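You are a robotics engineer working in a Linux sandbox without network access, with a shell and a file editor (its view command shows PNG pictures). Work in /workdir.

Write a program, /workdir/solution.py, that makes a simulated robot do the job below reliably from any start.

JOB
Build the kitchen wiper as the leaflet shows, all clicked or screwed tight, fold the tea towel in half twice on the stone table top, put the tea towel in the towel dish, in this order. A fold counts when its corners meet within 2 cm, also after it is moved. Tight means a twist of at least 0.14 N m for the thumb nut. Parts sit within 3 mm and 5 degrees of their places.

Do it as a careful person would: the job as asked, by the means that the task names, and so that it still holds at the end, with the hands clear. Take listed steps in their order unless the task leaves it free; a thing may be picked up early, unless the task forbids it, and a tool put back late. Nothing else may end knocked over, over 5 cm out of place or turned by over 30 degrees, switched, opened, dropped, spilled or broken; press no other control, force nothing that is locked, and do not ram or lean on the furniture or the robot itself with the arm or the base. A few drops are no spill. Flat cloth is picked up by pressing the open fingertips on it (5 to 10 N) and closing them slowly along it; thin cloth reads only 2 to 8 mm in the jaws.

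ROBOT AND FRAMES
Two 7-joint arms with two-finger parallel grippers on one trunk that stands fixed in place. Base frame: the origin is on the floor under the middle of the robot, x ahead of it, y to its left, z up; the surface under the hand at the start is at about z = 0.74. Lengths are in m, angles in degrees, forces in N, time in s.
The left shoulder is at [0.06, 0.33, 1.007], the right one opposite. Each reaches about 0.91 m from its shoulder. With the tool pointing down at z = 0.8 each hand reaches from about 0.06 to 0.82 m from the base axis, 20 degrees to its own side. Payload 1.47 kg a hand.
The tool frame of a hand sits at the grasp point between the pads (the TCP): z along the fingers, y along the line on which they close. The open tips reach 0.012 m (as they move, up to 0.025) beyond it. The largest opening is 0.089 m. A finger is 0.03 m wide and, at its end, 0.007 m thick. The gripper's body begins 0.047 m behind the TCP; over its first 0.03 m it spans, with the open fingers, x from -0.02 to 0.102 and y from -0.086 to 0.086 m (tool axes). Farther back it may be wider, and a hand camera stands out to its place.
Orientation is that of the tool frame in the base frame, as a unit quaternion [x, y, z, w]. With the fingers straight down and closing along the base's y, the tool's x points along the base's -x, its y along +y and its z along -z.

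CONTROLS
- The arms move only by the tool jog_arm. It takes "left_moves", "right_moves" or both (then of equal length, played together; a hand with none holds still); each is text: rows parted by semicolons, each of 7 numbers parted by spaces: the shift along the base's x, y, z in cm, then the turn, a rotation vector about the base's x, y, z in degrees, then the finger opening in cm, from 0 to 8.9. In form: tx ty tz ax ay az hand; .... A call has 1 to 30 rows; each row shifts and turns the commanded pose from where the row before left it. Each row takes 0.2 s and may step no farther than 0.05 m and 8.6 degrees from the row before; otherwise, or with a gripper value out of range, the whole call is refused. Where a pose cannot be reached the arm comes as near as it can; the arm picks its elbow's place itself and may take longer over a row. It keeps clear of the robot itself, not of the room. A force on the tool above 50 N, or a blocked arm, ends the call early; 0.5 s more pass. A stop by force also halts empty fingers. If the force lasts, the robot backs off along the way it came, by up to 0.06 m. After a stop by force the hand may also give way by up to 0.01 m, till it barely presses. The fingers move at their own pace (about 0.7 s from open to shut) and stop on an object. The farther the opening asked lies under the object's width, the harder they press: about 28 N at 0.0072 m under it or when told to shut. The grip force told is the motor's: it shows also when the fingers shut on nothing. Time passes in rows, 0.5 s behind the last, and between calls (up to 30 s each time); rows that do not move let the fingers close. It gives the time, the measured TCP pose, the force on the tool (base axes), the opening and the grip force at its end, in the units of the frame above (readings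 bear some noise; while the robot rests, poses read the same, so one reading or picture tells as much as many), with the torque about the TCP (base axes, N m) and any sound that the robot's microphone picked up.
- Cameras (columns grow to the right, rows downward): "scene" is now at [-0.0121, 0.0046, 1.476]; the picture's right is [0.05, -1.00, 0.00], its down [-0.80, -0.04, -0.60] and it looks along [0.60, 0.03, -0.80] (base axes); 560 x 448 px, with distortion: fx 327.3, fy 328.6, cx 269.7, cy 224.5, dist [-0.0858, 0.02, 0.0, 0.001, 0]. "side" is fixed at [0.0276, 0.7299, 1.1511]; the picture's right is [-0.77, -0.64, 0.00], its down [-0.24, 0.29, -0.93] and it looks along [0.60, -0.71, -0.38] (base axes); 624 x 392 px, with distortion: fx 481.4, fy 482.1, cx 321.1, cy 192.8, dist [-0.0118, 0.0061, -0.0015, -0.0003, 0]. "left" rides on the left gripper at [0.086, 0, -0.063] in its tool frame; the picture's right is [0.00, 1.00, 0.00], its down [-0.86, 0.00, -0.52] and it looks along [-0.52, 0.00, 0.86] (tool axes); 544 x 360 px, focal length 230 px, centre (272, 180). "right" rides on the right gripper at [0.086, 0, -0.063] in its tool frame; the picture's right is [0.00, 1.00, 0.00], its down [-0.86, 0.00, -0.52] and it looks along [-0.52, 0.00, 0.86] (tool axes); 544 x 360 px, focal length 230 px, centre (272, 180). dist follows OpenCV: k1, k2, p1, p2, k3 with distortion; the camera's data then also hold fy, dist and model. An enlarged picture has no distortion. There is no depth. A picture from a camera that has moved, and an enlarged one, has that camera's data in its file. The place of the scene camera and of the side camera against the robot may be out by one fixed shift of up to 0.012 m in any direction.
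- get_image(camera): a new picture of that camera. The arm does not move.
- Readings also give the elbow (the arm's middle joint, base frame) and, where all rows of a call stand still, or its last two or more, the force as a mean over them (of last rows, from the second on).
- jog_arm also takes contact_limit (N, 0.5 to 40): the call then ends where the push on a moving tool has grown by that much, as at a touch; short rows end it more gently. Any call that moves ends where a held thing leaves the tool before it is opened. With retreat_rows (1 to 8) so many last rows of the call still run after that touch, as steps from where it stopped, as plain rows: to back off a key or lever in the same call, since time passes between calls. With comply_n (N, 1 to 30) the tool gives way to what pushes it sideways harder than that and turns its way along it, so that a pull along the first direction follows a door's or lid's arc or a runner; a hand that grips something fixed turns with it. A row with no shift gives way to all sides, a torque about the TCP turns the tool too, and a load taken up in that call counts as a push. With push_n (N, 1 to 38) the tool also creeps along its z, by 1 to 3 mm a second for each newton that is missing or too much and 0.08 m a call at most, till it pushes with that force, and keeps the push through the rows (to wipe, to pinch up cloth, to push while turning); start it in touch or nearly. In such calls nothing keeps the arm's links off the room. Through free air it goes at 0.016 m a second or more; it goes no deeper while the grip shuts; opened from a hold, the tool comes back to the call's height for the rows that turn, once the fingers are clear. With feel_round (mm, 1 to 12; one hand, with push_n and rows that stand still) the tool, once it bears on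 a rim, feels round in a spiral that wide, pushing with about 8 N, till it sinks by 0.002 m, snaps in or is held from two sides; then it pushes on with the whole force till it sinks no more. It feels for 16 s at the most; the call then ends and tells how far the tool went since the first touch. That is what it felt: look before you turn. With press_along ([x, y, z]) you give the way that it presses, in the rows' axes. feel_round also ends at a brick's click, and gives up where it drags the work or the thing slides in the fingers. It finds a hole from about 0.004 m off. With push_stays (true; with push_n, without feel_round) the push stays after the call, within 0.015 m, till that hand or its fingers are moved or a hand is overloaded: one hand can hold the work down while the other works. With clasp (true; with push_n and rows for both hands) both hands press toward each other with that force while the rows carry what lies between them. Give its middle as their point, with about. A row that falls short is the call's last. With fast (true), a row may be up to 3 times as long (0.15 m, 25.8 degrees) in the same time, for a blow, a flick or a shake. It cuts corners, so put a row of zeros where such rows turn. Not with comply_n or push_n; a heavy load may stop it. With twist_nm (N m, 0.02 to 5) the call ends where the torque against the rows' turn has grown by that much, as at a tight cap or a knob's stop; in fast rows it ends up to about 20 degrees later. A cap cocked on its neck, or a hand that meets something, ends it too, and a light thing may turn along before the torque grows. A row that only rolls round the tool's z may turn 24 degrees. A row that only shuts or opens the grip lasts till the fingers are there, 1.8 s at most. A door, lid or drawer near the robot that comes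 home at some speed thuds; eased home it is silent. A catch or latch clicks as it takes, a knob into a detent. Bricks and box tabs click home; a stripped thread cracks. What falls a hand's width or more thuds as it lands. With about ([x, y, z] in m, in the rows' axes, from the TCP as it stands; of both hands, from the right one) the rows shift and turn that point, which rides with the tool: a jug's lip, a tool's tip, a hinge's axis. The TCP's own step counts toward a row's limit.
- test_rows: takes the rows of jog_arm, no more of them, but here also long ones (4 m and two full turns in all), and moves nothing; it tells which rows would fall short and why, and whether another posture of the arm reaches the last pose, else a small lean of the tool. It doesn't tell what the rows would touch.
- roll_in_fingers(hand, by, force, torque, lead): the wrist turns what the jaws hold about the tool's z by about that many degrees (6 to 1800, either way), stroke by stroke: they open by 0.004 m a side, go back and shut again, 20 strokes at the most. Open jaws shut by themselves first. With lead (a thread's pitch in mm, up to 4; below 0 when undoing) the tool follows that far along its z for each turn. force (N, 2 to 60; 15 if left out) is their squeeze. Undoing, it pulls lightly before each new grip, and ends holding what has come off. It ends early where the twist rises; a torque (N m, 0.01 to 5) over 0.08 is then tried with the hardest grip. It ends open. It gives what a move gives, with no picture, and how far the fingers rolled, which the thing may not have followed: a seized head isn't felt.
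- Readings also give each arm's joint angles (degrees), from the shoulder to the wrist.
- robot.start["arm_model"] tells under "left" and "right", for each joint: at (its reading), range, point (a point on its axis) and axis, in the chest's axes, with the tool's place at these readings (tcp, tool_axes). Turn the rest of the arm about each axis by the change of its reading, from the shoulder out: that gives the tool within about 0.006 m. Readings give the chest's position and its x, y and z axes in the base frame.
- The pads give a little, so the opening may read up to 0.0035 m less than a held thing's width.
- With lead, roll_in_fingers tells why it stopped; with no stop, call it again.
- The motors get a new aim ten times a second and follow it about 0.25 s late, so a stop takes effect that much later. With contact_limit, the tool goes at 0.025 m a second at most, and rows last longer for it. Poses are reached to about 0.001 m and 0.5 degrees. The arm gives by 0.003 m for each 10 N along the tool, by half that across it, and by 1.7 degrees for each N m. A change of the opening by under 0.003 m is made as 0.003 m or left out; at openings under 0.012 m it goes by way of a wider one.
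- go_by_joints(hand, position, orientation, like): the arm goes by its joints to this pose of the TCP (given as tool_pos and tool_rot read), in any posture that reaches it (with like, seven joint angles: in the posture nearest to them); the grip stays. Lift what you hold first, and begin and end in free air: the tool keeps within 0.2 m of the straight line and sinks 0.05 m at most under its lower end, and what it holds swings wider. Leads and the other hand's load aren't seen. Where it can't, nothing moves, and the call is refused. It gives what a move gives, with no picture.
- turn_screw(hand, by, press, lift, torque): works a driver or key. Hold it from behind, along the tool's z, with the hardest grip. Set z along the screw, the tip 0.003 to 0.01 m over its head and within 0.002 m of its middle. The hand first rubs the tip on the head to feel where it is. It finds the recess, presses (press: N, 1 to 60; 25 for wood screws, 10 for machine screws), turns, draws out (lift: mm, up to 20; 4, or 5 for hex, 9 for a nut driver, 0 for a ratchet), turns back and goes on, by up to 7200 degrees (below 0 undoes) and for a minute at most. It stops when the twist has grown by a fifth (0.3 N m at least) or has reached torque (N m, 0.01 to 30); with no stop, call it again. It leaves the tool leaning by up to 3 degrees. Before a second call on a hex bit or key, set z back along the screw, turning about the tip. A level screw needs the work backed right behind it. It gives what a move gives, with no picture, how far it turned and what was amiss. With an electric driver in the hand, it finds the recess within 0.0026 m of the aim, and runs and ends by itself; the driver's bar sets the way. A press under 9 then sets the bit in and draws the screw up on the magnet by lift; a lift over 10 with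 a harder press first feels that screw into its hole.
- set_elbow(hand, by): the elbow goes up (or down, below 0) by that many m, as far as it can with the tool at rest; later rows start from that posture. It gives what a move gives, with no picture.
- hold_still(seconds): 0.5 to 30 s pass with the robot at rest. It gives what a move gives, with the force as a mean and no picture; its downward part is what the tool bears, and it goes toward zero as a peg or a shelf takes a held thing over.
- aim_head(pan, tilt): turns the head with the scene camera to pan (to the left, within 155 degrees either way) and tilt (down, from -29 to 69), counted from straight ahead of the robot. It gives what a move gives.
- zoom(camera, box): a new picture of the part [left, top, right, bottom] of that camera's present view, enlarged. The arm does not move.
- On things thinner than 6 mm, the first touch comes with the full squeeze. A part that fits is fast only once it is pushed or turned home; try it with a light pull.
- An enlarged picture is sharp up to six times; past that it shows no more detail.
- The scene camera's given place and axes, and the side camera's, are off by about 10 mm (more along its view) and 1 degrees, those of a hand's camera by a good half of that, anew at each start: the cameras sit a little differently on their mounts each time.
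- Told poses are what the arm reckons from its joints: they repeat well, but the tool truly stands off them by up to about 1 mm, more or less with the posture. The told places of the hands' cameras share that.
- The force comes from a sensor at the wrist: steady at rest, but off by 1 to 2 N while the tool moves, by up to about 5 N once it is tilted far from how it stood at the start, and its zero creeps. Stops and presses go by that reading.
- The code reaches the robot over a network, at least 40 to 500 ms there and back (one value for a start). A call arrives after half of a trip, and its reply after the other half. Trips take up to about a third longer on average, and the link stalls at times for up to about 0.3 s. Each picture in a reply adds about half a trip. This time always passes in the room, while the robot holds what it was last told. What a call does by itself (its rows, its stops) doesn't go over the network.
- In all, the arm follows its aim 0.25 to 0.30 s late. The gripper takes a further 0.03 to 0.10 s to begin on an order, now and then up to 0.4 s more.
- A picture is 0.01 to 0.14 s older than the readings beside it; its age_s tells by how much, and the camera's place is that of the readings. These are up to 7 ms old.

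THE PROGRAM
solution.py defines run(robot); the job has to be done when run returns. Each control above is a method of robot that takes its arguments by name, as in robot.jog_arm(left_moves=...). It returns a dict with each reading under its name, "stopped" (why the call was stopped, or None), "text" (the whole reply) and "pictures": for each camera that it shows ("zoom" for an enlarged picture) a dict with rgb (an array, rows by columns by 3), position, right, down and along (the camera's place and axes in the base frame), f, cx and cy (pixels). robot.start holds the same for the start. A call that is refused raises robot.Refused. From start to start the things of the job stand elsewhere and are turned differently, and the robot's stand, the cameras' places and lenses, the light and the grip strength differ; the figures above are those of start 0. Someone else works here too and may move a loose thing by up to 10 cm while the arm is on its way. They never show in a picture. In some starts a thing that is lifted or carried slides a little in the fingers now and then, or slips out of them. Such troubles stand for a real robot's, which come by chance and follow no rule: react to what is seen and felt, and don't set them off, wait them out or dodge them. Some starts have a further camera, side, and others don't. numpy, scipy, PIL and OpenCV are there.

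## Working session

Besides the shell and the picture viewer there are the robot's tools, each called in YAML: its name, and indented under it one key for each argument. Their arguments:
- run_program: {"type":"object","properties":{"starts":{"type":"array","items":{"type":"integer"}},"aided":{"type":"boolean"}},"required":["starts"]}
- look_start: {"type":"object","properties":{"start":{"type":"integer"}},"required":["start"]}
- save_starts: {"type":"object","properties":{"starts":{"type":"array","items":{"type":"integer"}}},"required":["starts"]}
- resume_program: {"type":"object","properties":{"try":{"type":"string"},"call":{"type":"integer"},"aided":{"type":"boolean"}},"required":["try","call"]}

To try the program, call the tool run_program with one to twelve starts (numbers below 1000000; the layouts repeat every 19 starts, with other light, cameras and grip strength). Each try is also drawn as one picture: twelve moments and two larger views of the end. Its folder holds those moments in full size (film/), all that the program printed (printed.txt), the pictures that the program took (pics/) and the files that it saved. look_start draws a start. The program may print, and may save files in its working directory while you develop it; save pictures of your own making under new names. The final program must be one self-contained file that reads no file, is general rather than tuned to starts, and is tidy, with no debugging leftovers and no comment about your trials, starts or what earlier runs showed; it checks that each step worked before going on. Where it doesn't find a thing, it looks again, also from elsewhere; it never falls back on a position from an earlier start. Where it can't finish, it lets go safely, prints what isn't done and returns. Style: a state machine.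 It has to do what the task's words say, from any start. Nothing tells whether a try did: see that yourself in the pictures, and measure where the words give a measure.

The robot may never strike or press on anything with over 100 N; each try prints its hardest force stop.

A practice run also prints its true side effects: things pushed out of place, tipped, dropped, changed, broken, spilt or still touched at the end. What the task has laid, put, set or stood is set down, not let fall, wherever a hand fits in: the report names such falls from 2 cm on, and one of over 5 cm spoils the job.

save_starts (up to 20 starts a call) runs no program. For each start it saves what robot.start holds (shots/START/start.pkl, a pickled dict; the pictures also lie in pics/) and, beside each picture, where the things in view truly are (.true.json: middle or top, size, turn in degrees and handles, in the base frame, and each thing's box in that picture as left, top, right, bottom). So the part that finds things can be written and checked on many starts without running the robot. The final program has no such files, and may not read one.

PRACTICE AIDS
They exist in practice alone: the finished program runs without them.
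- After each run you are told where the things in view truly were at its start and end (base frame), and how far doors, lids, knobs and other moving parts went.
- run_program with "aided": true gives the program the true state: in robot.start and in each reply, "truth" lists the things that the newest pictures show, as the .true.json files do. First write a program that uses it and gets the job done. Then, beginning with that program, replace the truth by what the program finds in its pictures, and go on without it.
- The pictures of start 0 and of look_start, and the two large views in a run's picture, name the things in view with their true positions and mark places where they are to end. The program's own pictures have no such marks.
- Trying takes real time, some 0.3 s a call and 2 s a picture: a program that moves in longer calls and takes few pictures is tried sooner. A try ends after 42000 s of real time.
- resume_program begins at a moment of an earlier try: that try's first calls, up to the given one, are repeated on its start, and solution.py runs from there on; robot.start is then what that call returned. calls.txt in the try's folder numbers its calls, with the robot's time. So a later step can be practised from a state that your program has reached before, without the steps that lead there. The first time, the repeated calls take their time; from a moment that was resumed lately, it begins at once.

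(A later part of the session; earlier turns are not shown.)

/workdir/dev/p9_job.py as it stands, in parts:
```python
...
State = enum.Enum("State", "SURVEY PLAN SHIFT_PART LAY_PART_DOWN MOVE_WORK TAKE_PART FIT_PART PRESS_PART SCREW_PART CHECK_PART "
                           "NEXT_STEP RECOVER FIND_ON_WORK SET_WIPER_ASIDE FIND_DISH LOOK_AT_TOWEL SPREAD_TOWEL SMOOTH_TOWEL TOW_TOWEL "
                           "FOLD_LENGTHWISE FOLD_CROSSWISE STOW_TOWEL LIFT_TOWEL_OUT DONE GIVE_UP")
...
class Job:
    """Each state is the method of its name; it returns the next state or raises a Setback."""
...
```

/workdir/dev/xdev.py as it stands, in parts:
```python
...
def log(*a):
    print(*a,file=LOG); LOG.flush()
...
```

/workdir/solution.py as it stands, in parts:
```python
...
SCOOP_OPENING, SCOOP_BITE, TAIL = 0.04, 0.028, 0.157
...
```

```bash
cd /workdir/dev; cat > xo.py <<'E'
SHOTS=False; DRAW=False; STOP=[None,0,False]; FIRST=None; TMAX=1300
CYC=[0]
def variant(robot): pass
_lat=Job.look_at_towel
def _look(self):
    r=_lat(self)
    if r is State.STOW_TOWEL: log('VARIANT',SCOOP_BITE,4)
    if r is State.DONE and CYC[0]<2 and self.body.readings['time_s']<T0[0]+750:
        CYC[0]+=1; log('FIRSTDONE'); return State.LIFT_TOWEL_OUT
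    return r
Job.look_at_towel=_look
E
cat p70_cloth.py p71_towel.py | head -420
```

```text
# ---------------------------------------------------------------- seeing the tea towel

TOWEL_WIDTH, TOWEL_LENGTH = 0.253, 0.358
CLOTH_Z = TABLE_Z + MM


def left_of(direction):
    return np.cross(UP, direction)


def fitted_line(points):
    """A point and the direction of the line along most of the points, and how far they stray from it."""
    x, y, *middle = cv2.fitLine((points[:, :2] / MM).astype(np.float32), cv2.DIST_HUBER, 0.7, 0.01, 0.01)[:, 0]
    point, direction = at_height(np.array(middle) * MM, CLOTH_Z), np.array([x, y, 0.0])
    direction *= np.sign(direction @ (points[-1] - points[0]))
    return point, direction, np.sqrt(np.mean(((points - point) @ left_of(direction)) ** 2))


def crossing(point, direction, other_point, other_direction):
    normal = left_of(other_direction)
    return point + direction * ((other_point - point) @ normal) / (direction @ normal)


@dataclass(eq=False)
class Corner:
    """A bend in the towel's outline, and the directions in which the outline goes on and back from it.

    `index` is its place on the outline. `merit` tells how much it looks like one of the cloth's own
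    corners, and `way` is 1 if the short edge of such a corner follows it on the outline, else -1.
    """

    pos: np.ndarray
    onward: np.ndarray
    backward: np.ndarray
    index: int
    way: int
    merit: float = 0.0

    def inside(self, inset):
        return self.pos + inset * (self.onward + self.backward)


@dataclass(eq=False)
class Edge:
    """A stretch of the outline that is taken for an edge of the cloth or a part of one."""

    ends: tuple
    is_short: bool
    seen_length: float

    @property
    def length(self):
        return TOWEL_WIDTH if self.is_short else TOWEL_LENGTH

    @property
    def is_whole(self):
        first, second = self.ends
        return first.merit > 0 and second.merit > 0 and first.way != second.way

    @property
    def depth(self):
        """How far the towel hangs down from this stretch."""
        return math.hypot(TOWEL_WIDTH + TOWEL_LENGTH - self.length, max(0.0, self.length - self.seen_length))

    @property
    def merit(self):
        """It is best to hang the towel from a whole long edge, and easiest from its far side.

        Of the stretches at one real corner the short one is better: it brings out the whole long edge.
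        """
        first, second = self.ends
        share, skew = self.seen_length / self.length, wrap(bearing(second.pos - first.pos) - 90)
        if self.is_whole:
            worth = (0.4 + math.sqrt(first.merit) + math.sqrt(second.merit)) * (1.0 if self.is_short else 1.4)
        else:
            straightness = distance(first.pos, second.pos) / self.seen_length
            worth = (0.4 + math.sqrt(max(first.merit, second.merit))) * (1.2 if self.is_short else 1.0) * straightness ** 2
        return worth * min(share, 1 / share) * (1 - (skew / 330) ** 2)


class Cloth:
    """The towel as seen from above: its outline, a point each mm and anticlockwise, and its free corners."""

    def __init__(self, plan, mask):
        self.plan, self.mask = plan, mask
        self.points = plan.points(mask)
        self.middle, self.area = self.points.mean(axis=0), len(self.points) * plan.step ** 2
        contour = cv2.findContours(mask.astype(np.uint8), cv2.RETR_EXTERNAL, cv2.CHAIN_APPROX_NONE)[0][0][:, 0]
        outline = ndimage.gaussian_filter1d(np.array([plan.point(*pixel) for pixel in contour]), 1.2, 0, mode="wrap")
        if np.cross(outline, np.roll(outline, -1, axis=0))[:, 2].sum() < 0:
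            outline = outline[::-1]
        marks = np.cumsum(np.linalg.norm(outline - np.roll(outline, 1, axis=0), axis=1))
        self.outline = np.stack([np.interp(np.arange(0, marks[-1], MM), marks, axis, period=marks[-1])
                                 for axis in outline.T], axis=1)
        self.green = plan.mask("green") & mask
        self.stripes = ndimage.binary_erosion(mask, iterations=2) & ~self.green
        self.bends = self.find_bends()
        self.corners = [bend for bend in self.bends if bend.merit]
        if self.lies_open > 0.85:
            for corner in self.corners:
                corner.merit /= 1 + (np.linalg.norm(self.box(0.0) - corner.pos, axis=1).min() / 0.03) ** 2
        self.edges = self.find_edges()

    @property
    def lies_open(self):
        return self.area / (TOWEL_WIDTH * TOWEL_LENGTH)

    @property
    def is_all_seen(self):
        return self.plan.seen[ndimage.binary_dilation(self.mask, iterations=3)].all()

    def along(self, index, first, last):
        """The outline from so many mm after a place on it to so many; below 0 is before it."""
        steps = np.arange(first, last, 1 if last > first else -1)
        return self.outline[(index + steps) % len(self.outline)]

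    def length_between(self, first, last):
        count = (last - first) % len(self.outline)
        way = self.outline[np.linspace(first, first + count, count // 20 + 2).astype(int) % len(self.outline)]
        return np.linalg.norm(np.diff(way, axis=0), axis=1).sum()

    def nearest(self, point):
        """The place on the outline that is nearest to a point."""
        return np.argmin(np.linalg.norm(self.outline - point, axis=1))

    def find_bends(self):
        before, after = (np.roll(self.outline, shift, axis=0) - self.outline for shift in (18, -18))
        angles = np.degrees(np.arctan2(np.cross(after, before)[:, 2], (after * before).sum(axis=1))) % 360
        outer = (angles < 140) & (angles == ndimage.minimum_filter1d(angles, 41, mode="wrap"))
        inner = (angles > 215) & (angles == ndimage.maximum_filter1d(angles, 41, mode="wrap"))
        bends = [max((self.corner_at(index, way) for way in (1, -1)), key=lambda corner: corner.merit)
                 for index in np.flatnonzero(outer | inner)]
        return [bend if bend.merit > 0.3 and angles[bend.index] < 128 else replace(bend, pos=self.outline[bend.index], merit=0.0)
                for bend in bends]

    def corner_at(self, index, way):
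        """A real corner is square, sharp and green, and has a stripe a little way from its short edge."""
        short_point, short, short_stray = fitted_line(self.along(index, 6 * way, 42 * way))
        long_point, long, long_stray = fitted_line(self.along(index, -6 * way, -42 * way))
        skew = abs(short @ long)
        pos = crossing(short_point, short, long_point, long) if skew < 0.8 else self.outline[index]
        grid = pos + np.arange(6, 40)[:, None, None] * MM * short + np.arange(4, 52)[:, None] * MM * long
        green = self.plan.sample(self.green, grid[:, :18]).mean()
        stripe = self.plan.sample(self.stripes, grid[:, 22:]).mean(axis=0).max()
        blunt = max(0.0, distance(pos, self.outline[self.nearest(pos)]) - 0.004)
        flaws = (skew / 0.65) ** 2 + (short_stray ** 2 + long_stray ** 2 + blunt ** 2) / 0.003 ** 2
        return Corner(pos, *(short, long)[::way], index, way, green ** 2 * stripe * math.exp(-flaws))

    def find_edges(self):
        """The stretches of the outline that are about as long as an edge and pass no real corner."""
        marks = [replace(self.corner_at(index, 1), pos=self.outline[index], merit=0.0) for index in range(0, len(self.outline) - 20, 40)
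                 if all(distance(self.outline[index], bend.pos) > 0.03 for bend in self.bends)]
        ends, edges = sorted(self.bends + marks, key=lambda end: end.index), []
        for start, first in enumerate(ends):
            for second in ends[start + 1:] + ends[:start]:
                is_short = first.way == 1 if first.merit > second.merit else second.way == -1 or not second.merit
                edge = Edge((first, second), is_short, self.length_between(first.index, second.index) + 0.004)
                if 0.45 < edge.seen_length / edge.length < 1.08 and (edge.is_whole or distance(first.pos, second.pos) > 0.16):
                    edges.append(edge)
                if second.merit or edge.seen_length > 1.08 * TOWEL_LENGTH:
                    break
        return edges

    def rectangle(self):
        """The four corners of the spread towel; one that is turned in has no merit."""
        box, corners = self.box(0.0), []
        for back, pos, on in zip(np.roll(box, 1, axis=0), box, np.roll(box, -1, axis=0)):
            index, way = self.nearest(pos), 1 if distance(on, pos) < distance(back, pos) else -1
            is_filled = (self.outline[index] - pos) @ unit(self.middle - pos) < 0.006
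            guess = Corner(pos, unit(on - pos), unit(back - pos), index, way, 0.1 * is_filled)
            found = [corner for corner in self.corners if corner.way == way and distance(corner.pos, pos) < 0.12]
            corners.append(max([guess, *found], key=lambda corner: corner.merit))
        return corners

    def border(self, point, direction):
        """Where the way from a point on the towel leaves it."""
        way = point + np.arange(0, 0.4, MM / 2)[:, None] * direction
        return way[np.argmin(self.plan.sample(self.mask, way))]

    def box(self, side):
        """The corners of the four straight lines round a folded towel, anticlockwise from the ends of one side."""
        middle, _, angle = cv2.minAreaRect((self.outline[:, :2] / MM).astype(np.float32))
        lines = []
        for turn in (-90, 0, 90, 180):
            outwards = heading(side + wrap(angle - side, 90) + turn)
            out, along = ((self.outline - at_height(middle, 0) * MM) @ axis for axis in (outwards, left_of(outwards)))
            lines.append(fitted_line(self.outline[(out > 0) & (abs(along) < 0.75 * abs(along).max())])[:2])
        return np.array([crossing(*line, *next_line) for line, next_line in zip(lines, lines[1:] + lines[:1])])


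# ---------------------------------------------------------------- handling cloth

NO_LEAN = np.zeros(3)
ARM_GAP, MAKE_ROOM, CLOTH_HOVER = 0.135, (0, 9, 18, 27), 0.055
PINCH_OPENING, PINCH_FORCE, PITCHES = 0.035, 8, (0, 7, -7, 14, -14)
LANDING, FLAP = 0.007, 0.03
HANG, HANG_TILTS, HAUL_TILT, TUFT_HEIGHT = 0.23, (0, 15, 30), 30, 0.014


def fingertips(opening):
    """The corners of the fingers' ends, in the tool frame."""
    half = opening / 2 / MM + 7
    return block((-15, 15), (-half, half), (tip_length(opening) / MM,))


def tip_of(tool, opening=0.0):
    """The middle of the fingertips, at the height of their lowest edge."""
    tips = tool.world(fingertips(opening))
    return at_height(tips.mean(axis=0), tips[:, 2].min())


def tip_frame(tip, yaw, lean=NO_LEAN, opening=0.0):
    tool = tool_frame(np.zeros(3), yaw, lean)
    return tool.shifted(tip - tip_of(tool, opening))


def reaching(arm, tip, yaw, lean, least=0):
    """The pose with shut fingertips at a point, leant outwards as far as the arm needs it; else None."""
    for extra in range(least, 50, 3):
        pose = tip_frame(tip, yaw, lean + lean_towards(arm.azimuth(tip), extra))
        if can_take(arm, pose):
            return pose
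        if arm.spare_reach(pose) == -1:
            break
    return None


def arms_gap(stage):
    """The distance between the two arms' middle lines when they have these poses."""
    balls = [arm.balls(pose) for arm, pose in stage.items()]
    return spatial.distance.cdist(*balls).min() if len(balls) == 2 else np.inf


@dataclass
class Pinch:
    """Where and how a hand gathers a ridge of cloth; the ridge runs along `yaw`."""

    arm: Arm
    tip: np.ndarray
    yaw: float
    pitch: float
    opening: float

    @property
    def pose(self):
        return tip_frame(self.tip, self.yaw, lean_towards(self.yaw, self.pitch), self.opening)

    @property
    def cost(self):
        return abs(self.pitch) / 10 + abs(self.arm.roll(self.pose) - 180) / 90


def near_first(pinches):
    return sorted(pinches, key=lambda pinch: pinch.tip[0])


@dataclass
class Hold:
    """One hand or two on an edge or a crease of the towel.

    A stage of its way is (x, y, z, line, span, tilt): the middle between the fingertips, the bearing
    from the first hand to the second, their distance, and the fingers' lean to the left of that line.
    """

    pinches: list
    line: float
    span: float
    drop: float
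    slack: float = 0.008

    @property
    def arms(self):
        return [pinch.arm for pinch in self.pinches]

    @property
    def start(self):
        tips = [pinch.tip for pinch in self.pinches]
        return np.array([*np.mean(tips, axis=0) + 0.03 * UP, self.line, min(distance(tips[0], tips[-1]), self.span), 0.0])

    def poses(self, stage):
        """The hands' poses at a stage, or None if they cannot take it. The nearer one leans out of the other arm's way."""
        line, span, tilt = stage[3:]
        splay = np.clip((0.16 - span) / 0.003, 0, 20) * (len(self.pinches) - 1)
        for room in MAKE_ROOM:
            poses = {}
            for pinch, side in zip(self.pinches, (-1, 1)):
                yaw = line + 180 * round((pinch.yaw - self.line) / 180)
                offset, lean = side * span / 2 * heading(line), lean_towards(line + 90, tilt) + lean_towards(line, -side * splay)
                poses[pinch.arm] = reaching(pinch.arm, stage[:3] + offset, yaw, lean, room * (offset[0] < 0))
            if not all(poses.values()):
                break
            if arms_gap(poses) > ARM_GAP:
                return poses
        return None

    def way(self, *stages):
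        """The poses at short steps through the stages."""
        yield self.poses(stages[0])
        for start, end in zip(stages, stages[1:]):
            count = math.ceil(max(np.linalg.norm((end - start)[:3]) / 0.06, *abs(end - start)[[3, 5]] / 15, 1))
            yield from map(self.poses, np.linspace(start, end, count + 1)[1:])


@dataclass
class Lay:
    """A way to lay hanging cloth down: the hands move along `course` and finish at `end`.

    With `outside`, the cloth is first let down beside the table, at that x, so that the table's edge
    strokes it flat. The pinches, which leave a flap beyond the fingers, are then unrolled at the end.
    """

    hold: Hold
    end: np.ndarray
    course: float
    line: float
    tilt: float = 0.0
    outside: float = None

    @property
    def unrolls(self):
        return self.outside is not None

    @property
    def unrolling(self):
        return (FLAP + 0.012) * heading(self.course)

    @property
    def hanging(self):
        """Where the hands are when the cloth hangs free."""
        hold, ahead = self.hold, heading(self.course)
        if self.unrolls:
            run = (self.end[..., :1] - self.outside + hold.span / 2 * abs(ahead[1])) / ahead[0]
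            return self.end - run * ahead + (hold.drop + 0.05) * UP
        return self.end - (hold.drop + 0.045) * ahead + (hold.drop + 0.015) * UP

    def stages(self, span):
        """From hanging free to landed; a last step back lays the flap beyond the fingers out ahead."""
        if self.unrolls:
            beyond = self.end + (FLAP - 0.02) * (heading(self.course) + 1.15 * UP)
            way = [self.hanging - 0.15 * UP, beyond, self.end - 0.003 * UP]
        else:
            way = [(self.hanging + self.end) / 2, self.end]
        stages = [np.array([*middle, self.line, span, 0.0]) for middle in (self.hanging, *way)]
        stages[-1][5] = self.tilt * np.sign(wrap(self.line - self.course))
        return stages

    def may_reach(self):
        """For each of many ends, whether the hands' distances from their shoulders leave a chance."""
        hold, chance = self.hold, True
        landing = (self.end + self.unrolling, 0.715) if self.unrolls else (self.end, 0.85)
        for (arm, side), (middles, farthest) in itertools.product(zip(hold.arms, (-1, 1)), (landing, (self.hanging, 0.88))):
            reach = np.hypot(*(middles + side * hold.span / 2 * heading(self.line) - arm.shoulder)[:, :2].T)
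            chance &= (NEAREST < reach) & (reach < farthest)
        return chance

    def lands_upright(self):
        poses = self.hold.poses(self.stages(self.hold.span)[-1])
        return all(pose.tilt < 0.5 and can_take(arm, pose.shifted(self.unrolling))
                   for arm, pose in poses.items())

    @property
    def lift(self):
        start = self.hold.start
        hanging = self.stages(start[4])[0]
        risen = start + 0.2 * (hanging - start)
        risen[2] = min(hanging[2], start[2] + 0.15)
        return [start, risen, hanging]

    def footprint(self, width):
        """Points on the place where the cloth will lie."""
        along, across = np.meshgrid(np.linspace(-self.hold.drop, 0.03 + 1.6 * FLAP * self.unrolls, 16),
                                    np.linspace(-width / 2, width / 2, 16))
        return Frame.level(self.end, self.course).world(np.c_[along.ravel(), across.ravel(), 0 * along.ravel()])


@dataclass
class Haul:
    """A way to lay hanging layers down so that they do not fan out.

    They are let down beside the table, at `outside` along x, and then drawn up over its edge
    along `course`, with the fingertips at `height`. The hand leans the way that it pulls:
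    by `tilt` while they hang, and more and more on the way.
    """

    hold: Hold
    outside: float
    end: np.ndarray
    course: float
    line: float
    height: float
    tilt: float

    @property
    def stages(self):
        """From hanging free to landed."""
        ahead, side = heading(self.course), np.sign(wrap(self.line - self.course))
        beside = at_height(self.end - (self.end[0] - self.outside) / ahead[0] * ahead, TABLE_Z)
        arrived = at_height(self.end - 0.6 * (TABLE_Z + self.height - self.end[2]) * ahead, TABLE_Z + self.height)
        way = ((beside + HANG * UP, self.tilt), (beside + self.height * UP, self.tilt), (arrived, HAUL_TILT), (self.end, HAUL_TILT))
        return [np.array([*tip, self.line, 0.0, side * tilt]) for tip, tilt in way]

    @property
    def lift(self):
        start, risen = self.hold.start, self.hold.start
        risen[2] = TABLE_Z + HANG
        return [start, risen, self.stages[0]]

    @property
    def way(self):
        return self.hold.way(*self.lift, *self.stages[1:])

    @property
    def cost(self):
        """It is best to turn the hand little, and to keep the wrist far from the ends of its turn."""
        strain = max(abs(arm.roll(pose) - 180) for stage in self.way for arm, pose in stage.items())
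        return strain + abs(self.line - self.hold.line) / 2
```

```bash
cd /workdir/dev; cat p70_cloth.py p71_towel.py | tail -n +421
```

```text
class ClothHands:
    """Pinches, slides, hangs and lays down cloth."""

    def __init__(self, hands):
        self.hands, self.bench, self.body = hands, hands.bench, hands.body
        self.cloth = None
        self.obstacles = None
        self.holders = []
        self.false_alarm = False
        self.pitches = PITCHES

    def is_free(self, stage, opening=0.0):
        """Whether the hands keep clear of each other and of the things on the table."""
        return bool(stage) and arms_gap(stage) > ARM_GAP and all(
            hand_gaps(pose, opening, self.obstacles).min() > 0.008 for pose in stage.values())

    def is_passable(self, way):
        before = None
        for stage in way:
            if not self.is_free(stage) or (before and any(
                    abs(arm.roll(stage[arm]) - arm.roll(before[arm])) > 90 for arm in stage)):
                return False
            before = stage
        return True

    def can_come(self, arm, stage):
        """Whether a hand gets from its parking place to its pose, and back, while the other one has its own."""
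        parking = PARKING[arm.side]
        route = [parking, *self.hands.waypoints(arm, parking, stage[arm].raised(CLOTH_HOVER), TRAVEL_Z), stage[arm]]
        return all(arms_gap({**stage, arm: pose}) > ARM_GAP - 0.01
                   for start, end in zip(route, route[1:]) for pose in arm.poses_between(start, end, 0.04))

    def pinches(self, arm, tip, ridge, pitches=(), opening=PINCH_OPENING, z=CLOTH_Z):
        """The ways in which a hand can pinch at a place, with its camera to either side."""
        found = []
        for turn, sign in ((0, 1), (180, -1)):
            ways = (Pinch(arm, at_height(tip, z), ridge + turn, sign * pitch, opening) for pitch in pitches or self.pitches)
            found += itertools.islice((way for way in ways if can_take(arm, way.pose.raised(CLOTH_HOVER))
                                       and self.is_free({arm: way.pose}, opening)), 1)
        return sorted(found, key=lambda pinch: pinch.cost)

    def pairs(self, tips, ridges):
        """The ways in which the two hands can pinch at two places, best first."""
        pairs = [pair for arms in (self.body.arms, self.body.arms[::-1])
                 for pair in itertools.product(*map(self.pinches, arms, tips, ridges)) if self.aside(*near_first(pair))]
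        return sorted(pairs, key=lambda pair: sum(pinch.cost - 10 * pinch.tip[1] * pinch.arm.shoulder[1] for pinch in pair))

    def aside(self, pinch, other):
        """The pose in which a hand that has pinched leaves room for the other one, or None."""
        tilt = np.clip((0.24 - distance(pinch.tip, other.tip)) / 0.003, 0, 30)
        lean = lean_towards(pinch.yaw, pinch.pitch) + lean_towards(bearing(other.tip - pinch.tip), tilt)
        poses = (reaching(pinch.arm, pinch.tip + 0.008 * UP, pinch.yaw, lean, room) for room in MAKE_ROOM)
        stages = ({pinch.arm: pose, other.arm: other.pose} for pose in poses if pose)
        return next((stage[pinch.arm] for stage in stages if arms_gap(stage) > ARM_GAP and self.can_come(other.arm, stage)), None)

    def hover(self, arm, pose, opening, alone):
        """Bring a hand over the towel, and make sure that the towel still lies as it was seen."""
        self.hands.go(arm, pose.raised(CLOTH_HOVER), opening, alone)
        cloth, place = self.cloth, at_height(tip_of(pose, opening), CLOTH_Z)
        plan = Plan(self.hands.eyes[arm].look([place], 0.09), place - 0.08, place + 0.08, cloth.plan.z, 2 * MM,
                    self.bench.blinds)
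        steep = plan.seen & (plan.slant < 1.2)
        points, green = plan.points(steep), plan.mask("green")[steep]
        inside = cloth.plan.sample(ndimage.binary_erosion(cloth.green, iterations=4), points)
        outside = ~cloth.plan.sample(ndimage.binary_dilation(cloth.mask, iterations=6), points)
        mismatch = np.mean((inside & ~green) | (outside & green))
        log("  hover", round(mismatch, 3))
        if mismatch > 0.22 and not self.false_alarm:
            self.false_alarm = True
            raise Lost("the towel seems to have been moved")

    def touch_down(self, arm, pose, force, thickness=0.012):
        if arm.lower(pose.raised(-0.005), force) > thickness + 0.005:
            raise Lost("the fingers met something on their way to the towel")

    def pinch(self, pinch):
        """Pinch up the cloth. Fingers that slide over it try again wider and harder, and next time more upright."""
        arm = pinch.arm
        self.gather(pinch, PINCH_FORCE)
        if not arm.holds_something or arm.reading("finger_force") < 12:
            arm.stay(opening=arm.width + 0.012)
            arm.move(arm.aim.raised(0.015))
            self.gather(replace(pinch, opening=pinch.opening + 0.01), 10)
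        self.pitches = PITCHES if arm.holds_something else PITCHES[:3]
        self.check_grip([arm], "did not pinch up the towel")

    def gather(self, pinch, force):
        """Press both fingertips evenly on the cloth and shut them along it."""
        arm = pinch.arm
        arm.reach(pinch.pose.raised(0.015), opening=pinch.opening)
        arm.stay(2)
        idle_force, idle_torque = arm.force, arm.torque
        self.touch_down(arm, pinch.pose, 3)
        arm.push(force)
        for _ in range(4):
            tip, load = tip_of(arm.aim, pinch.opening), arm.force - idle_force
            torque = arm.torque - idle_torque - np.cross(tip - arm.aim.pos, load)
            uneven = torque @ heading(pinch.yaw) / max(load[2], 1) / (pinch.opening / 2 + 0.0035)
            log("  uneven", round(uneven, 2), (tip - pinch.tip) * 1000)
            if abs(uneven) < 0.45:
                break
            turn = turn_by(0.7 * np.clip(uneven, -1, 1) * heading(pinch.yaw))
            arm.move(Frame(tip + turn @ (arm.aim.pos - tip), turn @ arm.aim.axes), push_n=force)
            arm.stay(2, push_n=force)
        arm.shut_slowly(force)
        arm.back_off(0.006)

    def grip_ridge(self, pinch):
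        """Put the open fingers round a standing ridge, just over the cloth, and shut them."""
        arm = pinch.arm
        arm.reach(pinch.pose.raised(0.025), opening=pinch.opening)
        if arm.lower(pinch.pose, 5) > 0.005:
            raise Lost("the fingers met something on their way to the towel")
        arm.stay(opening=0.0)
        self.check_grip([arm], "missed the ridge of the towel")

    def scoop(self, pinch, outwards):
        """Hold folded cloth down with one finger, and fold its crease up against that finger with the other."""
        arm = pinch.arm
        tool = tool_frame(np.zeros(3), pinch.yaw, lean_towards(pinch.yaw, pinch.pitch) + lean_towards(outwards + 180, 4))
        side = -np.sign(tool.axes[:, 1] @ heading(outwards))
        openings = np.arange(pinch.opening, 0.0115, -0.004)
        poses = [tool.shifted(pinch.tip - tool.world([0, side * opening / 2, tip_length(opening)]))
                 for opening in [*openings, 0.006, 0.006]]
        self.hover(arm, poses[0], pinch.opening, alone=True)
        arm.reach(poses[0].raised(0.02))
        self.touch_down(arm, poses[0], 3)
        poses = [pose.raised(arm.pose.pos[2] - poses[0].pos[2]) for pose in poses[1:]]
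        self.body.call("jog_arm", **{f"{arm.side}_moves": arm.rows(poses, [*openings, 0.0])})
        arm.aim, arm.opening = poses[-1], 0.0
        self.check_grip([arm], "did not scoop up the towel")
        if not 0.0036 < arm.width < 0.0058:
            raise Lost("the fingers did not catch the four layers of the towel evenly")

    def take(self, hold):
        """Make the pinches of a hold, one hand after the other."""
        first, *others = near_first(hold.pinches)
        self.hover(first.arm, first.pose, first.opening, alone=True)
        self.pinch(first)
        for second in others:
            first.arm.move(self.aside(first, second), step=0.01)
            self.hands.go(second.arm, second.pose.raised(CLOTH_HOVER), second.opening, alone=False)
            self.pinch(second)

    def check_grip(self, arms, failure="lost the towel"):
        for arm in arms:
            if not arm.holds_something:
                raise Lost(f"the {arm.side} hand {failure}")
            if arm not in self.holders:
                self.holders.append(arm)

    def follow(self, hold, stages, step):
        way = [stage for stage in hold.way(*stages) if stage]
        stopped = self.body.move_together(way, step)["stopped"]
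        self.check_grip(hold.arms)
        if stopped or any(np.linalg.norm(arm.pose.pos - goal.pos) > 0.012 for arm, goal in way[-1].items()):
            for arm in hold.arms:
                arm.aim = arm.pose
            raise Setback("the towel did not get where it was carried")

    def stretch(self, hold, stage):
        """Draw the hands apart until the cloth between them is taut; returns their distance."""
        taut = stage.copy()
        taut[4] = hold.span + hold.slack
        self.body.play({arm: [arm.aim] * 2 for arm in hold.arms})
        self.body.move_together([hold.poses(taut) or hold.poses(stage)], 0.001, contact_limit=1.5)
        self.check_grip(hold.arms)
        span = distance(*(tip_of(arm.pose) for arm in hold.arms))
        log("  span", round(span, 4), round(hold.span, 4))
        return span

    def hang_and_lay(self, lay):
        hold = lay.hold
        self.follow(hold, lay.lift, 0.025)
        span = self.stretch(hold, lay.lift[-1]) if len(hold.pinches) == 2 else 0.0
        shot(self.body, "hang")
        self.follow(hold, lay.stages(span), 0.012)
        shot(self.body, "laid")

    def hang_and_haul(self, haul):
        hold, (arm,) = haul.hold, haul.hold.arms
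        self.follow(hold, haul.lift, 0.02)
        arm.stay(5)
        gaps(self.body, "hang", haul)
        self.follow(hold, haul.stages[:2], 0.025)
        shot(self.body, "beside")
        self.follow(hold, haul.stages[1:3], 0.012)
        gaps(self.body, "hauled", haul)
        if arm.lower(hold.poses(haul.stages[3])[arm], 4, 0.012) > 0.008:
            raise Lost("the fingers met something where the towel was to lie")
        gaps(self.body, "landed", haul)

    def unroll(self, lay):
        """Undo the pinches: press on the cloth, and open the fingers while they draw it on."""
        arms, self.holders = lay.hold.arms, []
        for arm in arms:
            arm.lower(arm.aim.raised(-0.008), 2)
        self.body.play({arm: [arm.aim] * 2 for arm in arms}, push_n=5)
        shares = np.linspace(0, 1, 9)[1:]
        openings = list(np.interp(shares, (0.125, 1), (0.013, PINCH_OPENING + 0.006)))
        moves = {f"{arm.side}_moves": arm.rows([arm.aim.shifted(share * lay.unrolling) for share in shares], openings)
                 for arm in arms}
        self.body.call("jog_arm", push_n=5, **moves)
        for arm in arms:
            arm.aim, arm.opening = arm.pose, openings[-1]
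        shot(self.body, "unrolled")
        for arm in arms:
            arm.back_off(0.04)

    def release(self):
        """Open the fingers a little and draw them off the cloth along their length."""
        arms, self.holders = self.holders, []
        for arm in arms:
            arm.opening = arm.width + 0.012
        self.body.play({arm: [arm.aim] for arm in arms})
        for back, up in ((0.035, 0.0), (0.0, 0.03)):
            stage = {arm: arm.within_reach(arm.aim.shifted(up * UP - back * arm.aim.axes[:, 2])) for arm in arms}
            self.body.move_together([stage], 0.01)

    def put_down(self):
        """Lay whatever the hands still hold of the towel on the table, and let go of it."""
        arms = self.holders
        if not arms:
            return
        tip = np.mean([tip_of(arm.aim) for arm in arms], axis=0)
        if tip[2] > TABLE_Z + 0.03 or tip[0] < self.bench.front:
            over = np.array([self.bench.front + 0.1, np.clip(tip[1], -0.1, 0.1), max(tip[2], TABLE_Z + 0.07)])
            shifts = [at_height(tip, over[2]) - tip, over - tip]
            self.body.move_together([{arm: arm.aim.shifted(shift) for arm in arms} for shift in shifts], 0.02)
            shift = np.array([0.15, 0.0, TABLE_Z + TUFT_HEIGHT - over[2]])
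            self.body.move_together([{arm: arm.aim.shifted(shift) for arm in arms}], 0.012, contact_limit=5)
        self.release()

    def presses(self, arm, start, end, turn=0.0):
        """The poses with which shut fingers can slide cloth from one place to another and turn it, with their costs."""
        found = []
        for roll, tilt in itertools.product((180, 120, 240), (0, 15, 30)):
            yaw, lean = arm.azimuth(start) + roll, lean_towards(arm.azimuth(start), tilt)
            poses = [tip_frame(at_height(start, CLOTH_Z), yaw, lean), tip_frame(at_height(end, CLOTH_Z), yaw + turn, lean)]
            if all(can_take(arm, pose.raised(CLOTH_HOVER)) and self.is_free({arm: pose}) for pose in poses):
                found.append((tilt + abs(roll - 180) / 10, arm, *poses))
        return found if min(start[0], end[0]) > self.bench.front + 0.005 else []

    def slide(self, *strokes, thickness=0.012):
        """Slide places on the towel over the table, each from a start to an end; returns whether the hands can."""
        ways = [way for arms in (self.body.arms, self.body.arms[::-1])
                for way in itertools.product(*(self.presses(arm, *stroke) for arm, stroke in zip(arms, strokes)))]
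        for way in sorted(ways, key=lambda way: sum(cost + 50 * distance(pose.pos, arm.shoulder) for cost, arm, pose, _ in way)):
            stage = {arm: start for _, arm, start, _ in way}
            if arms_gap(stage) > ARM_GAP + 0.02 and all(self.can_come(arm, stage) for arm in stage):
                break
        else:
            return False
        for index, (_, arm, start, _) in enumerate(way):
            self.hover(arm, start, 0.0, alone=index == 0)
        for _, arm, start, _ in way:
            arm.reach(start.raised(thickness + 0.003))
            self.touch_down(arm, start, 2, thickness)
        self.body.play({arm: [arm.aim] * 2 for _, arm, _, _ in way}, push_n=4)
        self.body.move_together([{arm: end.shifted(arm.aim.pos - start.pos) for _, arm, start, end in way}],
                                0.004 if len(way) == 2 else 0.01, push_n=4)
        for _, arm, _, _ in way:
            arm.back_off(0.04)
        return True
```

```bash
cd /workdir/dev; cat p72_fold.py
```

```text
# ---------------------------------------------------------------- folding the tea towel

CORNER_INSET = 0.02
SHORT_INSET, LONG_INSET = 28, 18  # mm from a corner to a pinch, along the edge
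RIDGE_OPENING, RIDGE_PITCH, RIDGE_HEIGHT = 0.05, 12, 0.007
SCOOP_OPENING, SCOOP_BITE, TAIL = 0.04, 0.026, 0.157
DISH_FLOOR, DISH_WALL, OVERHANG, CELL = 0.004, 0.017, 0.085, 0.005
MAX_TOWS, MAX_STROKES, MAX_SCOOPS = 6, 12, 4
TRIED = np.array([0, 1, 3, 6, 10, 16, 25, 40, 60, 90])


def cells(points):
    """Where points lie in the map of the table."""
    return tuple(np.moveaxis(np.clip((points[..., :2] + (0, 1)) / CELL, 0, (259, 399)).astype(int), -1, 0))


def lays_from(holds, sides=(-90,), **style):
    """Lays in all directions; `sides` are their courses, counted from the line between the hands."""
    return [Lay(hold, np.zeros(3), hold.line + turn + side, hold.line + turn, **style)
            for hold in holds for turn in np.arange(-180, 180, 15) - wrap(hold.line, 15) for side in sides]


class Folder:
    """Knows how the towel is spread, folded and put away."""

    def __init__(self, hands):
        self.hands, self.bench, self.body = hands, hands.bench, hands.body
        self.fingers = ClothHands(hands)
        self.arm = hands.body.right
        self.place = self.free = None
        self.folds, self.crease = 0, None
        self.tugs = self.tows = self.scoops = self.spreadings = 0
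        self.strokes, self.is_tucked = [], False
        self.chance = np.random.default_rng(0)

    @property
    def cloth(self):
        return self.fingers.cloth

    def views_of(self, place):
        """Pictures of a place from two sides, each taken from as near as the right hand gets."""
        lookouts = []
        for offset in (-0.12, 0.06):
            over = at_height(place, 1.06) + offset * heading(90)
            beyond = max(0.0, distance(over, self.arm.shoulder) - 0.6)
            azimuth = self.arm.azimuth(over)
            lean = lean_towards(azimuth, min(30.0, beyond / 0.006))
            lookouts.append(tool_frame(over - beyond * heading(azimuth), max(90.0, azimuth + 50), lean))
        return self.hands.tour(self.arm, lookouts)

    def cloth_in(self, views, place):
        """The towel as the views show it round a place, or None."""
        bench = self.bench
        low, high = np.maximum(place[:2] - 0.4, (bench.front - 0.1, -1)), place[:2] + 0.4
        plan = functools.reduce(Plan.take_in, [Plan(view, low, high, CLOTH_Z + 2 * MM * self.folds, MM, bench.blinds) for view in views])
        dark = plan.under(bench.dish.frame.world(1.3 * DISH_SOLID))
        dark[:max(0, round((bench.front - low[0]) / MM))] = True
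        patches = blobs(towel_mask(plan, dark) & plan.seen, 0.005 / MM ** 2)
        return Cloth(plan, max(patches, key=np.sum)) if patches else None

    def look(self):
        """Find the towel where it was left, or else anywhere on the table."""
        bench = self.bench
        middle = bench.front + 0.2
        places = [bench.towel.mean(axis=0) if self.place is None else self.place,
                  *(np.array([middle, y, TABLE_Z]) for y in (0.0, -0.35, 0.2))]
        for place in places:
            for _ in range(3):
                cloth = self.cloth_in(self.views_of(place), place)
                if cloth and distance(cloth.middle, place) < (0.12 if cloth.is_all_seen else 0.02):
                    self.fingers.false_alarm &= distance(cloth.middle, place) < 0.004
                    self.fingers.cloth, self.place = cloth, cloth.middle
                    self.map_table()
                    seen(self.body, cloth)
                    return
                if cloth is None:
                    break
                place = cloth.middle
        raise Lost("the tea towel was not found")

    def find_dish(self):
        self.bench.dish = find_dish(self.views_of(self.bench.dish.middle), self.bench)

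    def map_table(self):
        """Note what the hands have to keep clear of, and where there is room for cloth."""
        leaflet, free = self.bench.leaflet, np.ones((260, 400), bool)
        self.fingers.obstacles = self.bench.obstacles(towel=False)
        free[cells(np.vstack([self.fingers.obstacles, leaflet.sheet(60, 45) + 0.05 * leaflet.foot.axes[:, 0]]))] = False
        self.free = ndimage.distance_transform_edt(free) > 0.03 / CELL

    def has_room(self, points, overhang=np.inf):
        """For each row of points, whether cloth can lie on all of them."""
        x, y = points[..., 0], points[..., 1]
        return (self.free[cells(points)] & (x > self.bench.front - overhang) & (y < self.bench.left_end)).all(axis=-1)

    def best_lay(self, kinds, width, best_course=None):
        """The cheapest way to lay the towel on a free place; `kinds` are the lays to choose from, wherever they end."""
        ends = np.stack(np.meshgrid(self.bench.front + np.arange(0.03, 0.5, 0.015), np.arange(-0.3, 0.3, 0.03),
                                    TABLE_Z + LANDING), axis=-1).reshape(-1, 3)
        lays = []
        for kind in kinds:
            prints = kind.footprint(width) - kind.end + ends[:, None]
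            costs = (self.middle_cost(prints) + abs(kind.line - kind.hold.line) / 180 + sum(pinch.cost for pinch in kind.hold.pinches) / 3
                     + (0 if best_course is None else abs(wrap(kind.course - best_course)) / 30))
            usable = np.flatnonzero(self.has_room(prints, OVERHANG * kind.unrolls) & replace(kind, end=ends).may_reach())
            lays += [(costs[index], replace(kind, end=ends[index])) for index in usable[np.argsort(costs[usable])][TRIED[TRIED < len(usable)]]]
        for count, (_, lay) in enumerate(sorted(lays, key=lambda option: option[0])):
            stages = lay.stages(lay.hold.span)
            if (all(self.fingers.is_passable(lay.hold.way(*part)) for part in (stages[-1:], stages[:1], stages, lay.lift))
                    and (not lay.unrolls or lay.lands_upright())
                    and all(self.fingers.can_come(arm, lay.hold.poses(stages[-1])) for arm in lay.hold.arms)):
                log("  lay", lay.end, round(lay.course), round(lay.line - lay.hold.line), "tried", count)
                self.place = lay.footprint(width).mean(axis=0)
                self.tugs = self.tows = 0
                self.strokes, self.is_tucked = [], False
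                return lay
        return None

    def middle_cost(self, prints):
        """How far each footprint is from where both hands reach it well."""
        middles = prints.mean(axis=1)
        farthest = np.maximum(prints[..., 0].max(axis=1) - 0.68, 0)
        nearest = np.maximum(max(0.33, self.bench.front + 0.03) - prints[..., 0].min(axis=1), 0)
        return np.hypot(middles[:, 0] - 0.52, middles[:, 1]) / 0.15 + farthest / 0.06 + nearest / 0.04

    def pinch_places(self, edge):
        """For both ends of an edge: the nearest place on the outline with room to pinch, the pinch's tip and its ridge."""
        cloth, places = self.cloth, []
        for corner, way in zip(edge.ends, (1, -1)):
            for inset in range(SHORT_INSET if edge.is_short else LONG_INSET, 65, 5):
                index = (corner.index + way * inset) % len(cloth.outline)
                along = fitted_line(cloth.along(index, -12 * way, 25 * way))[1] * way
                frame = Frame.level(cloth.outline[index], bearing(along))
                if cloth.plan.sample(cloth.mask, frame.world(block((-11, 0, 11), (6, 30, FLAP / MM + 24), (0,)))).all():
                    break
            places.append((index, frame.world([0, FLAP, 0]), frame.yaw))
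        return list(zip(*places))

    def spread(self, edge):
        """Hang the towel from the ends of an edge and draw it flat onto the table; returns whether the hands can."""
        places, tips, ridges = self.pinch_places(edge)
        slack = 0.003 + edge.is_whole * np.clip(edge.length - edge.seen_length, 0.0, 0.025)
        holds = [Hold(list(pair), bearing(tips[1] - tips[0]), self.cloth.length_between(*places), edge.depth - FLAP - PINCH_OPENING / 2, slack)
                 for pair in self.fingers.pairs(tips, ridges)]
        kinds = lays_from(holds, outside=max(self.bench.front - 0.06, 0.195))
        lay = self.best_lay([kind for kind in kinds if abs(wrap(kind.course)) < 35], edge.seen_length, 0)
        if lay:
            self.spreadings += 1
            self.fingers.take(lay.hold)
            self.fingers.hang_and_lay(lay)
            self.fingers.unroll(lay)
        return bool(lay)

    def tug(self, edge):
        """Pull at one end of a whole edge that falls short, and at the other one the next time; returns whether it did."""
        if not edge.is_whole or edge.length - edge.seen_length < 0.012 or self.tugs >= 2 or self.cloth.lies_open > 0.8:
            return False
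        self.tugs += 1
        corner = edge.ends[self.tugs % 2]
        start = corner.inside(0.022)
        end = start - 0.08 * (corner.backward if self.tugs % 2 else corner.onward)
        log("  tug", start, end)
        return self.has_room(self.cloth.outline + end - start) and self.fingers.slide((start, end), thickness=0.03)

    @property
    def overhangs(self):
        return self.cloth.outline[:, 0].min() < self.bench.front + 0.003

    def tow_strokes(self):
        """Ways to draw the towel by a point near its border: start, end, and the turn by which it swings in behind."""
        cloth, strokes = self.cloth, []
        points = [*cloth.outline[::70], *(bend.pos for bend in cloth.bends)]
        for point, angle, length in itertools.product(points, range(-90, 91, 18), (0.06, 0.1, 0.15, 0.21, 0.28)):
            start = point + 0.035 * unit(cloth.middle - point)
            lever = distance(start, cloth.middle)
            fading = math.exp(-length * lever / (lever ** 2 + 0.15 * cloth.area))
            turn = angle - 2 * math.degrees(math.atan(fading * math.tan(math.radians(angle / 2))))
            strokes.append((start, start + length * heading(bearing(start - cloth.middle) + angle), turn))
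        return strokes

    def tow_troubles(self, tows, overhang):
        """What each tow costs by itself. A tow is its start and its end, and the two places and the outline after it."""
        strokes, places, outlines = np.split(tows, (2, 4), axis=1)
        reaches = np.array([np.hypot(*(strokes - arm.shoulder).T[:2]) for arm in self.body.arms])
        possible = (abs(reaches - 0.5) < 0.27).all(axis=1).any(axis=0) & self.has_room(strokes, -0.005) & self.has_room(outlines)
        nearest = np.minimum(outlines[..., 0].min(axis=1) + overhang, places[..., 0].min(axis=1))
        return (0.02 + 0.15 * np.linalg.norm(strokes[:, 1] - strokes[:, 0], axis=1)
                + 3 * np.maximum(self.bench.front + 0.025 - nearest, 0) + ~possible)

    def tow_strains(self, tows, to_spread):
        """How far each tow leaves the two places from where the hands pinch them with ease."""
        places = tows[:, 2:4]
        left, right = (np.maximum(abs(np.hypot(*(places - arm.shoulder).T[:2]) - 0.5) - 0.17, 0) for arm in self.body.arms)
        strains = right[0] + left[1] if to_spread else np.minimum(right[0] + left[1], left[0] + right[1])
        skews = abs(wrap(np.degrees(np.arctan2(*(places[:, 1] - places[:, 0]).T[:2])), 360 if to_spread else 180))
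        return 2 * strains + 0.3 * abs(places[..., 1].mean(axis=1)) + np.maximum(skews - 30, 0) / 300

    def tow(self, places, to_spread=False):
        """Draw the towel to where the hands, side by side, can pinch two places on it; returns whether it did.

        To be spread it needs the first place on the right, and it may hang a little over the table's edge.
        Each stroke is judged together with the best one that could follow it.
        """
        if self.tows >= MAX_TOWS:
            return False
        cloth, strokes = self.cloth, self.tow_strokes()
        outline = np.vstack([cloth.outline[::40], *(bend.pos for bend in cloth.bends)])
        hanging = outline[:, 0] < self.bench.front + 0.003
        outline[hanging, 0] -= min(OVERHANG, (TOWEL_WIDTH * TOWEL_LENGTH - cloth.area) / (0.04 * hanging.sum() + 0.01))
        overhang = OVERHANG * (to_spread and cloth.lies_open > 0.75)
        moves = [Frame.level(end, turn) @ Frame.level(-start) for start, end, turn in strokes]
        tows = np.array([[start, end, *move.world(np.vstack([places, outline]))] for (start, end, _), move in zip(strokes, moves)])
        troubles, rests = self.tow_troubles(tows, overhang), self.tow_strains(tows, to_spread)
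        for index in np.flatnonzero(troubles < 0.5):
            later = moves[index].world(tows[::2])
            rests[index] = min(rests[index], 0.03 + np.min(self.tow_troubles(later, overhang) + self.tow_strains(later, to_spread)))
        for index in np.argsort(troubles + rests)[:400]:
            if self.fingers.slide(strokes[index], thickness=0.012 if cloth.lies_open > 0.8 else 0.04):
                log("  tow", *strokes[index], round(troubles[index], 3), round(rests[index], 3))
                self.tows, self.place = self.tows + 1, moves[index].world(cloth.middle)
                return True
        return False

    def lift_out(self):
        """Lift the towel by any point well inside its outline, and lay it down anew on the free table."""
        cloth, fingers, self.folds = self.cloth, self.fingers, 0
        depths = ndimage.distance_transform_edt(cloth.mask)
        points = self.chance.permutation(cloth.plan.points(depths > min(45, 0.8 * depths.max())))[:12]
        fingers.obstacles = fingers.obstacles[~self.over_dish(fingers.obstacles, -DISH_WALL)]
        for point, ridge in zip(points, self.chance.uniform(0, 180, len(points))):
            holds = [Hold([pinch], ridge, 0.0, 0.3) for arm in self.body.arms
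                     for pinch in fingers.pinches(arm, point, ridge, z=CLOTH_Z + DISH_FLOOR)]
            lay = self.best_lay(lays_from(holds), 0.18)
            if lay:
                fingers.take(lay.hold)
                fingers.hang_and_lay(lay)
                return fingers.release()
        raise Setback("no hand can get at the tea towel")

    def open_up(self):
        """Do the most promising thing to get the crumpled towel open; the longer it takes, the more is left to chance."""
        merits = {edge: edge.merit * (1 + self.chance.random() * max(0, self.spreadings - 2) / 8) for edge in self.cloth.edges}
        edges = sorted(merits, key=merits.get, reverse=True)
        log("  edges", [(round(float(edge.merit), 2), edge.is_short, round(float(edge.seen_length), 3)) for edge in edges])
        good = [edge for edge in edges if merits[edge] > 0.9 * merits[edges[0]]]
        if not (edges and (self.tug(edges[0]) or any(map(self.spread, good)) or self.tow(self.pinch_places(edges[0])[1], True)
                           or any(map(self.spread, edges[len(good):30])))):
            self.lift_out()

    def slack_lines(self, corners):
        """The edges and diagonals of the spread towel that fall short, worst first, and by how much."""
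        lines = [(index, (index + 1) % 4, *((TOWEL_WIDTH, 0.003) if corner.way == 1 else (TOWEL_LENGTH, 0.005)))
                 for index, corner in enumerate(corners)]
        lines += [(index, index + 2, math.hypot(TOWEL_WIDTH, TOWEL_LENGTH), 0.009) for index in (0, 1)]
        slacks = [((first, second), length - distance(corners[first].pos, corners[second].pos), allowed)
                  for first, second, length, allowed in lines]
        log("  slack", [round(1000 * slack, 1) for _, slack, _ in slacks], [round(float(corner.merit), 2) for corner in corners])
        lenience = 1 + min(len(self.strokes), 4) / 3
        return {ends: slack for ends, slack, allowed in sorted(slacks, key=lambda line: line[2] - line[1]) if slack > lenience * allowed}

    def tauten(self, corners, line, slacks):
        """Slide two corners apart until the cloth between them is taut; the one that lies farther in goes farther."""
        blames = np.array([0.004 + sum(slack for other, slack in slacks.items() if end in other and other != line) for end in line])
        strokes = []
        for (corner, other), share in zip(itertools.permutations([corners[end] for end in line]), blames / blames.sum()):
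            start = corner.inside(CORNER_INSET)
            strokes.append((start, start + (share * slacks[line] + 0.003) * unit(corner.pos - other.pos)))
        return self.fingers.slide(*strokes)

    def smooth(self):
        """Tauten the slackest line of the spread towel; returns whether it has one that the hands get at."""
        corners = self.cloth.rectangle()
        slacks = self.slack_lines(corners)
        for line, slack in slacks.items():
            if self.tauten(corners, line, slacks):
                log("  tautened", line)
                self.strokes.append((line, slack))
                return True
        return False

    def can_be_smoothed(self):
        """Whether strokes may get the towel flat. A line that stays short when it is pulled has a corner turned in."""
        if self.cloth.lies_open < (0.65 if self.strokes or self.overhangs else 0.8) or len(self.strokes) >= MAX_STROKES:
            return False
        corners = self.cloth.rectangle()
        slacks = self.slack_lines(corners)
        self.is_tucked |= any(slacks.get(line, 0.0) > max(before - 0.005, 0.012) for line, before in self.strokes[-1:])
        return not self.is_tucked and (self.overhangs or all(corner.merit for corner in corners))

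    def lies_flat(self):
        corners = self.cloth.rectangle()
        return all(corner.merit for corner in corners) and max(self.slack_lines(corners).values(), default=0.0) < 0.01

    def crease_places(self, inset):
        """The places on the spread towel's long middle line at this distance from its short edges, and the line's bearings."""
        corners = self.cloth.rectangle()
        chords = [(first.pos, second.pos) for first, second in zip(corners, corners[1:] + corners[:1]) if first.way == 1]
        return ([(first + second) / 2 + inset * left_of(unit(second - first)) for first, second in chords],
                [bearing(second - first) + 90 for first, second in chords])

    def fold_lengthwise(self):
        """Lift the towel by its long middle line and lay it down doubled; returns whether the hands can."""
        for inset in (0.024, 0.045):
            tips, ridges = self.crease_places(inset)
            holds = [Hold(list(pair), bearing(tips[1] - tips[0]), TOWEL_LENGTH - 2 * inset, (TOWEL_WIDTH - PINCH_OPENING) / 2)
                     for pair in self.fingers.pairs(tips, ridges)]
            lay = self.best_lay(lays_from(holds, (-90, 90), tilt=45), TOWEL_LENGTH, 180)
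            if lay:
                self.fingers.take(lay.hold)
                self.fingers.hang_and_lay(lay)
                self.fingers.release()
                self.folds, self.crease = 1, lay.course
                return True
        return False

    def excess(self):
        """How much wider than a neatly folded towel the outline is; infinite if it has another shape."""
        box = self.cloth.box(self.crease)
        sides = np.linalg.norm(np.roll(box, -1, axis=0) - box, axis=1)
        log("  size", sides * 1000)
        widths, lengths = (sides[1::2], sides[::2]) if self.folds == 1 else (sides[::2], sides[1::2])
        if np.all(abs(lengths - TOWEL_LENGTH / self.folds + 0.006) < 0.018 * self.folds) and widths.min() > 0.11:
            return widths.max() - TOWEL_WIDTH / 2
        return np.inf

    def over_dish(self, points, margin=0.0):
        """For each point, whether it lies within the dish's rim or within a margin round it."""
        return inside_convex(DISH_SOLID[hull_order(DISH_SOLID[:, :2]), :2], self.bench.dish.frame.local(points)[:, :2], margin)

    @property
    def share_in_dish(self):
        return self.over_dish(self.cloth.outline).mean()

    def best_haul(self, grips, goals, height):
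        """The best way to haul the towel to the first goal that allows it; a goal is an end and a course."""
        for (end, course), tilt in itertools.product(goals, HANG_TILTS):
            hauls = [Haul(Hold([pinch], pinch.yaw, 0.0, TAIL), self.bench.front - 0.04, end, course, line, height, tilt)
                     for pinch in grips for line in course + np.arange(-450, 631, 180) if abs(line - pinch.yaw) < 200]
            hauls = [haul for haul in hauls if self.fingers.is_passable(haul.way)]
            if hauls:
                haul = min(hauls, key=lambda haul: haul.cost)
                log("  haul", end, round(course), round(haul.hold.line), round(haul.line), round(haul.cost), "tilt", tilt)
                return haul
        self.folds = 0
        raise Setback("the hand cannot draw the towel over the table's edge")

    def haul_onto_table(self, grips):
        obstacles = self.bench.obstacles(sheet=False, towel=False)
        ends = np.array([(self.bench.front + 0.21, y, TABLE_Z + TUFT_HEIGHT) for y in (-0.1, -0.05, -0.15, 0, -0.2, 0.05, 0.1)])
        taken = intrudes(obstacles, ends, 0, [block((-220, 40), (-95, 95), (0,))])
        return self.best_haul(grips, [(end, 0.0) for end in ends[~taken]], 0.035)

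    def haul(self, haul):
        self.place = haul.end - 0.07 * heading(haul.course)
        self.fingers.hang_and_haul(haul)
        self.fingers.release()
        self.folds, self.crease = 2, haul.course

    def fold_crosswise(self):
        """Gather a ridge across the doubled towel, lift the towel by it and haul it onto the table."""
        fingers = self.fingers
        _, _, first, second = self.cloth.box(self.crease)
        middle, inwards = (first + second) / 2, left_of(unit(first - second))
        crease = self.cloth.border(middle - 0.06 * inwards, -inwards)
        pinches = {pinch.yaw: pinch for pinch in
                   fingers.pinches(self.arm, crease + 0.014 * inwards, bearing(inwards), (RIDGE_PITCH,), RIDGE_OPENING)}
        tip = at_height((crease + middle) / 2, TABLE_Z + RIDGE_HEIGHT)
        haul = self.haul_onto_table([replace(pinch, tip=tip, pitch=0.0) for pinch in pinches.values()])
        pinch, (grip,) = pinches[haul.hold.line], haul.hold.pinches
        fingers.hover(self.arm, pinch.pose, pinch.opening, alone=True)
        fingers.gather(pinch, 10)
        if not self.arm.holds_something:
            raise Lost("the fingers did not gather the towel")
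        self.arm.stay(opening=RIDGE_OPENING)
        self.arm.move(self.arm.aim.raised(0.03))
        fingers.grip_ridge(grip)
        if self.arm.width < 0.003:
            self.folds = 0
            raise Lost("the fingers caught only the upper layer of the towel")
        shot(self.body, "gripped")
        self.scoops = 0
        self.haul(haul)

    def stow(self):
        """Scoop the twice folded towel up by its last crease, and haul it from the table's edge over the rim into the dish."""
        box, dish = self.cloth.box(self.crease + 180), self.bench.dish.frame
        first, second = (box[end] + (TOWEL_LENGTH / 2 - SCOOP_BITE) * unit(box[3 - end] - box[end]) for end in (0, 1))
        tip, ridge = (first + second) / 2, bearing(second - first)
        grips = self.fingers.pinches(self.arm, tip, ridge, opening=SCOOP_OPENING, z=TABLE_Z + 0.006)
        courses = np.clip(wrap(dish.yaw, 180) / 2, -15, 15) + np.array([0, 6, -6, 12, -12])
        goals = [(dish.pos + 0.07 * heading(course) + (TUFT_HEIGHT + DISH_FLOOR) * UP, course) for course in courses]
        self.fingers.obstacles = self.bench.obstacles(self.bench.dish, towel=False)
        haul = self.best_haul(grips, goals, 0.07)
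        self.scoops += 1
        self.fingers.scoop(haul.hold.pinches[0], ridge + 90)
        gaps(self.body, "scooped", haul)
        self.haul(haul)
```

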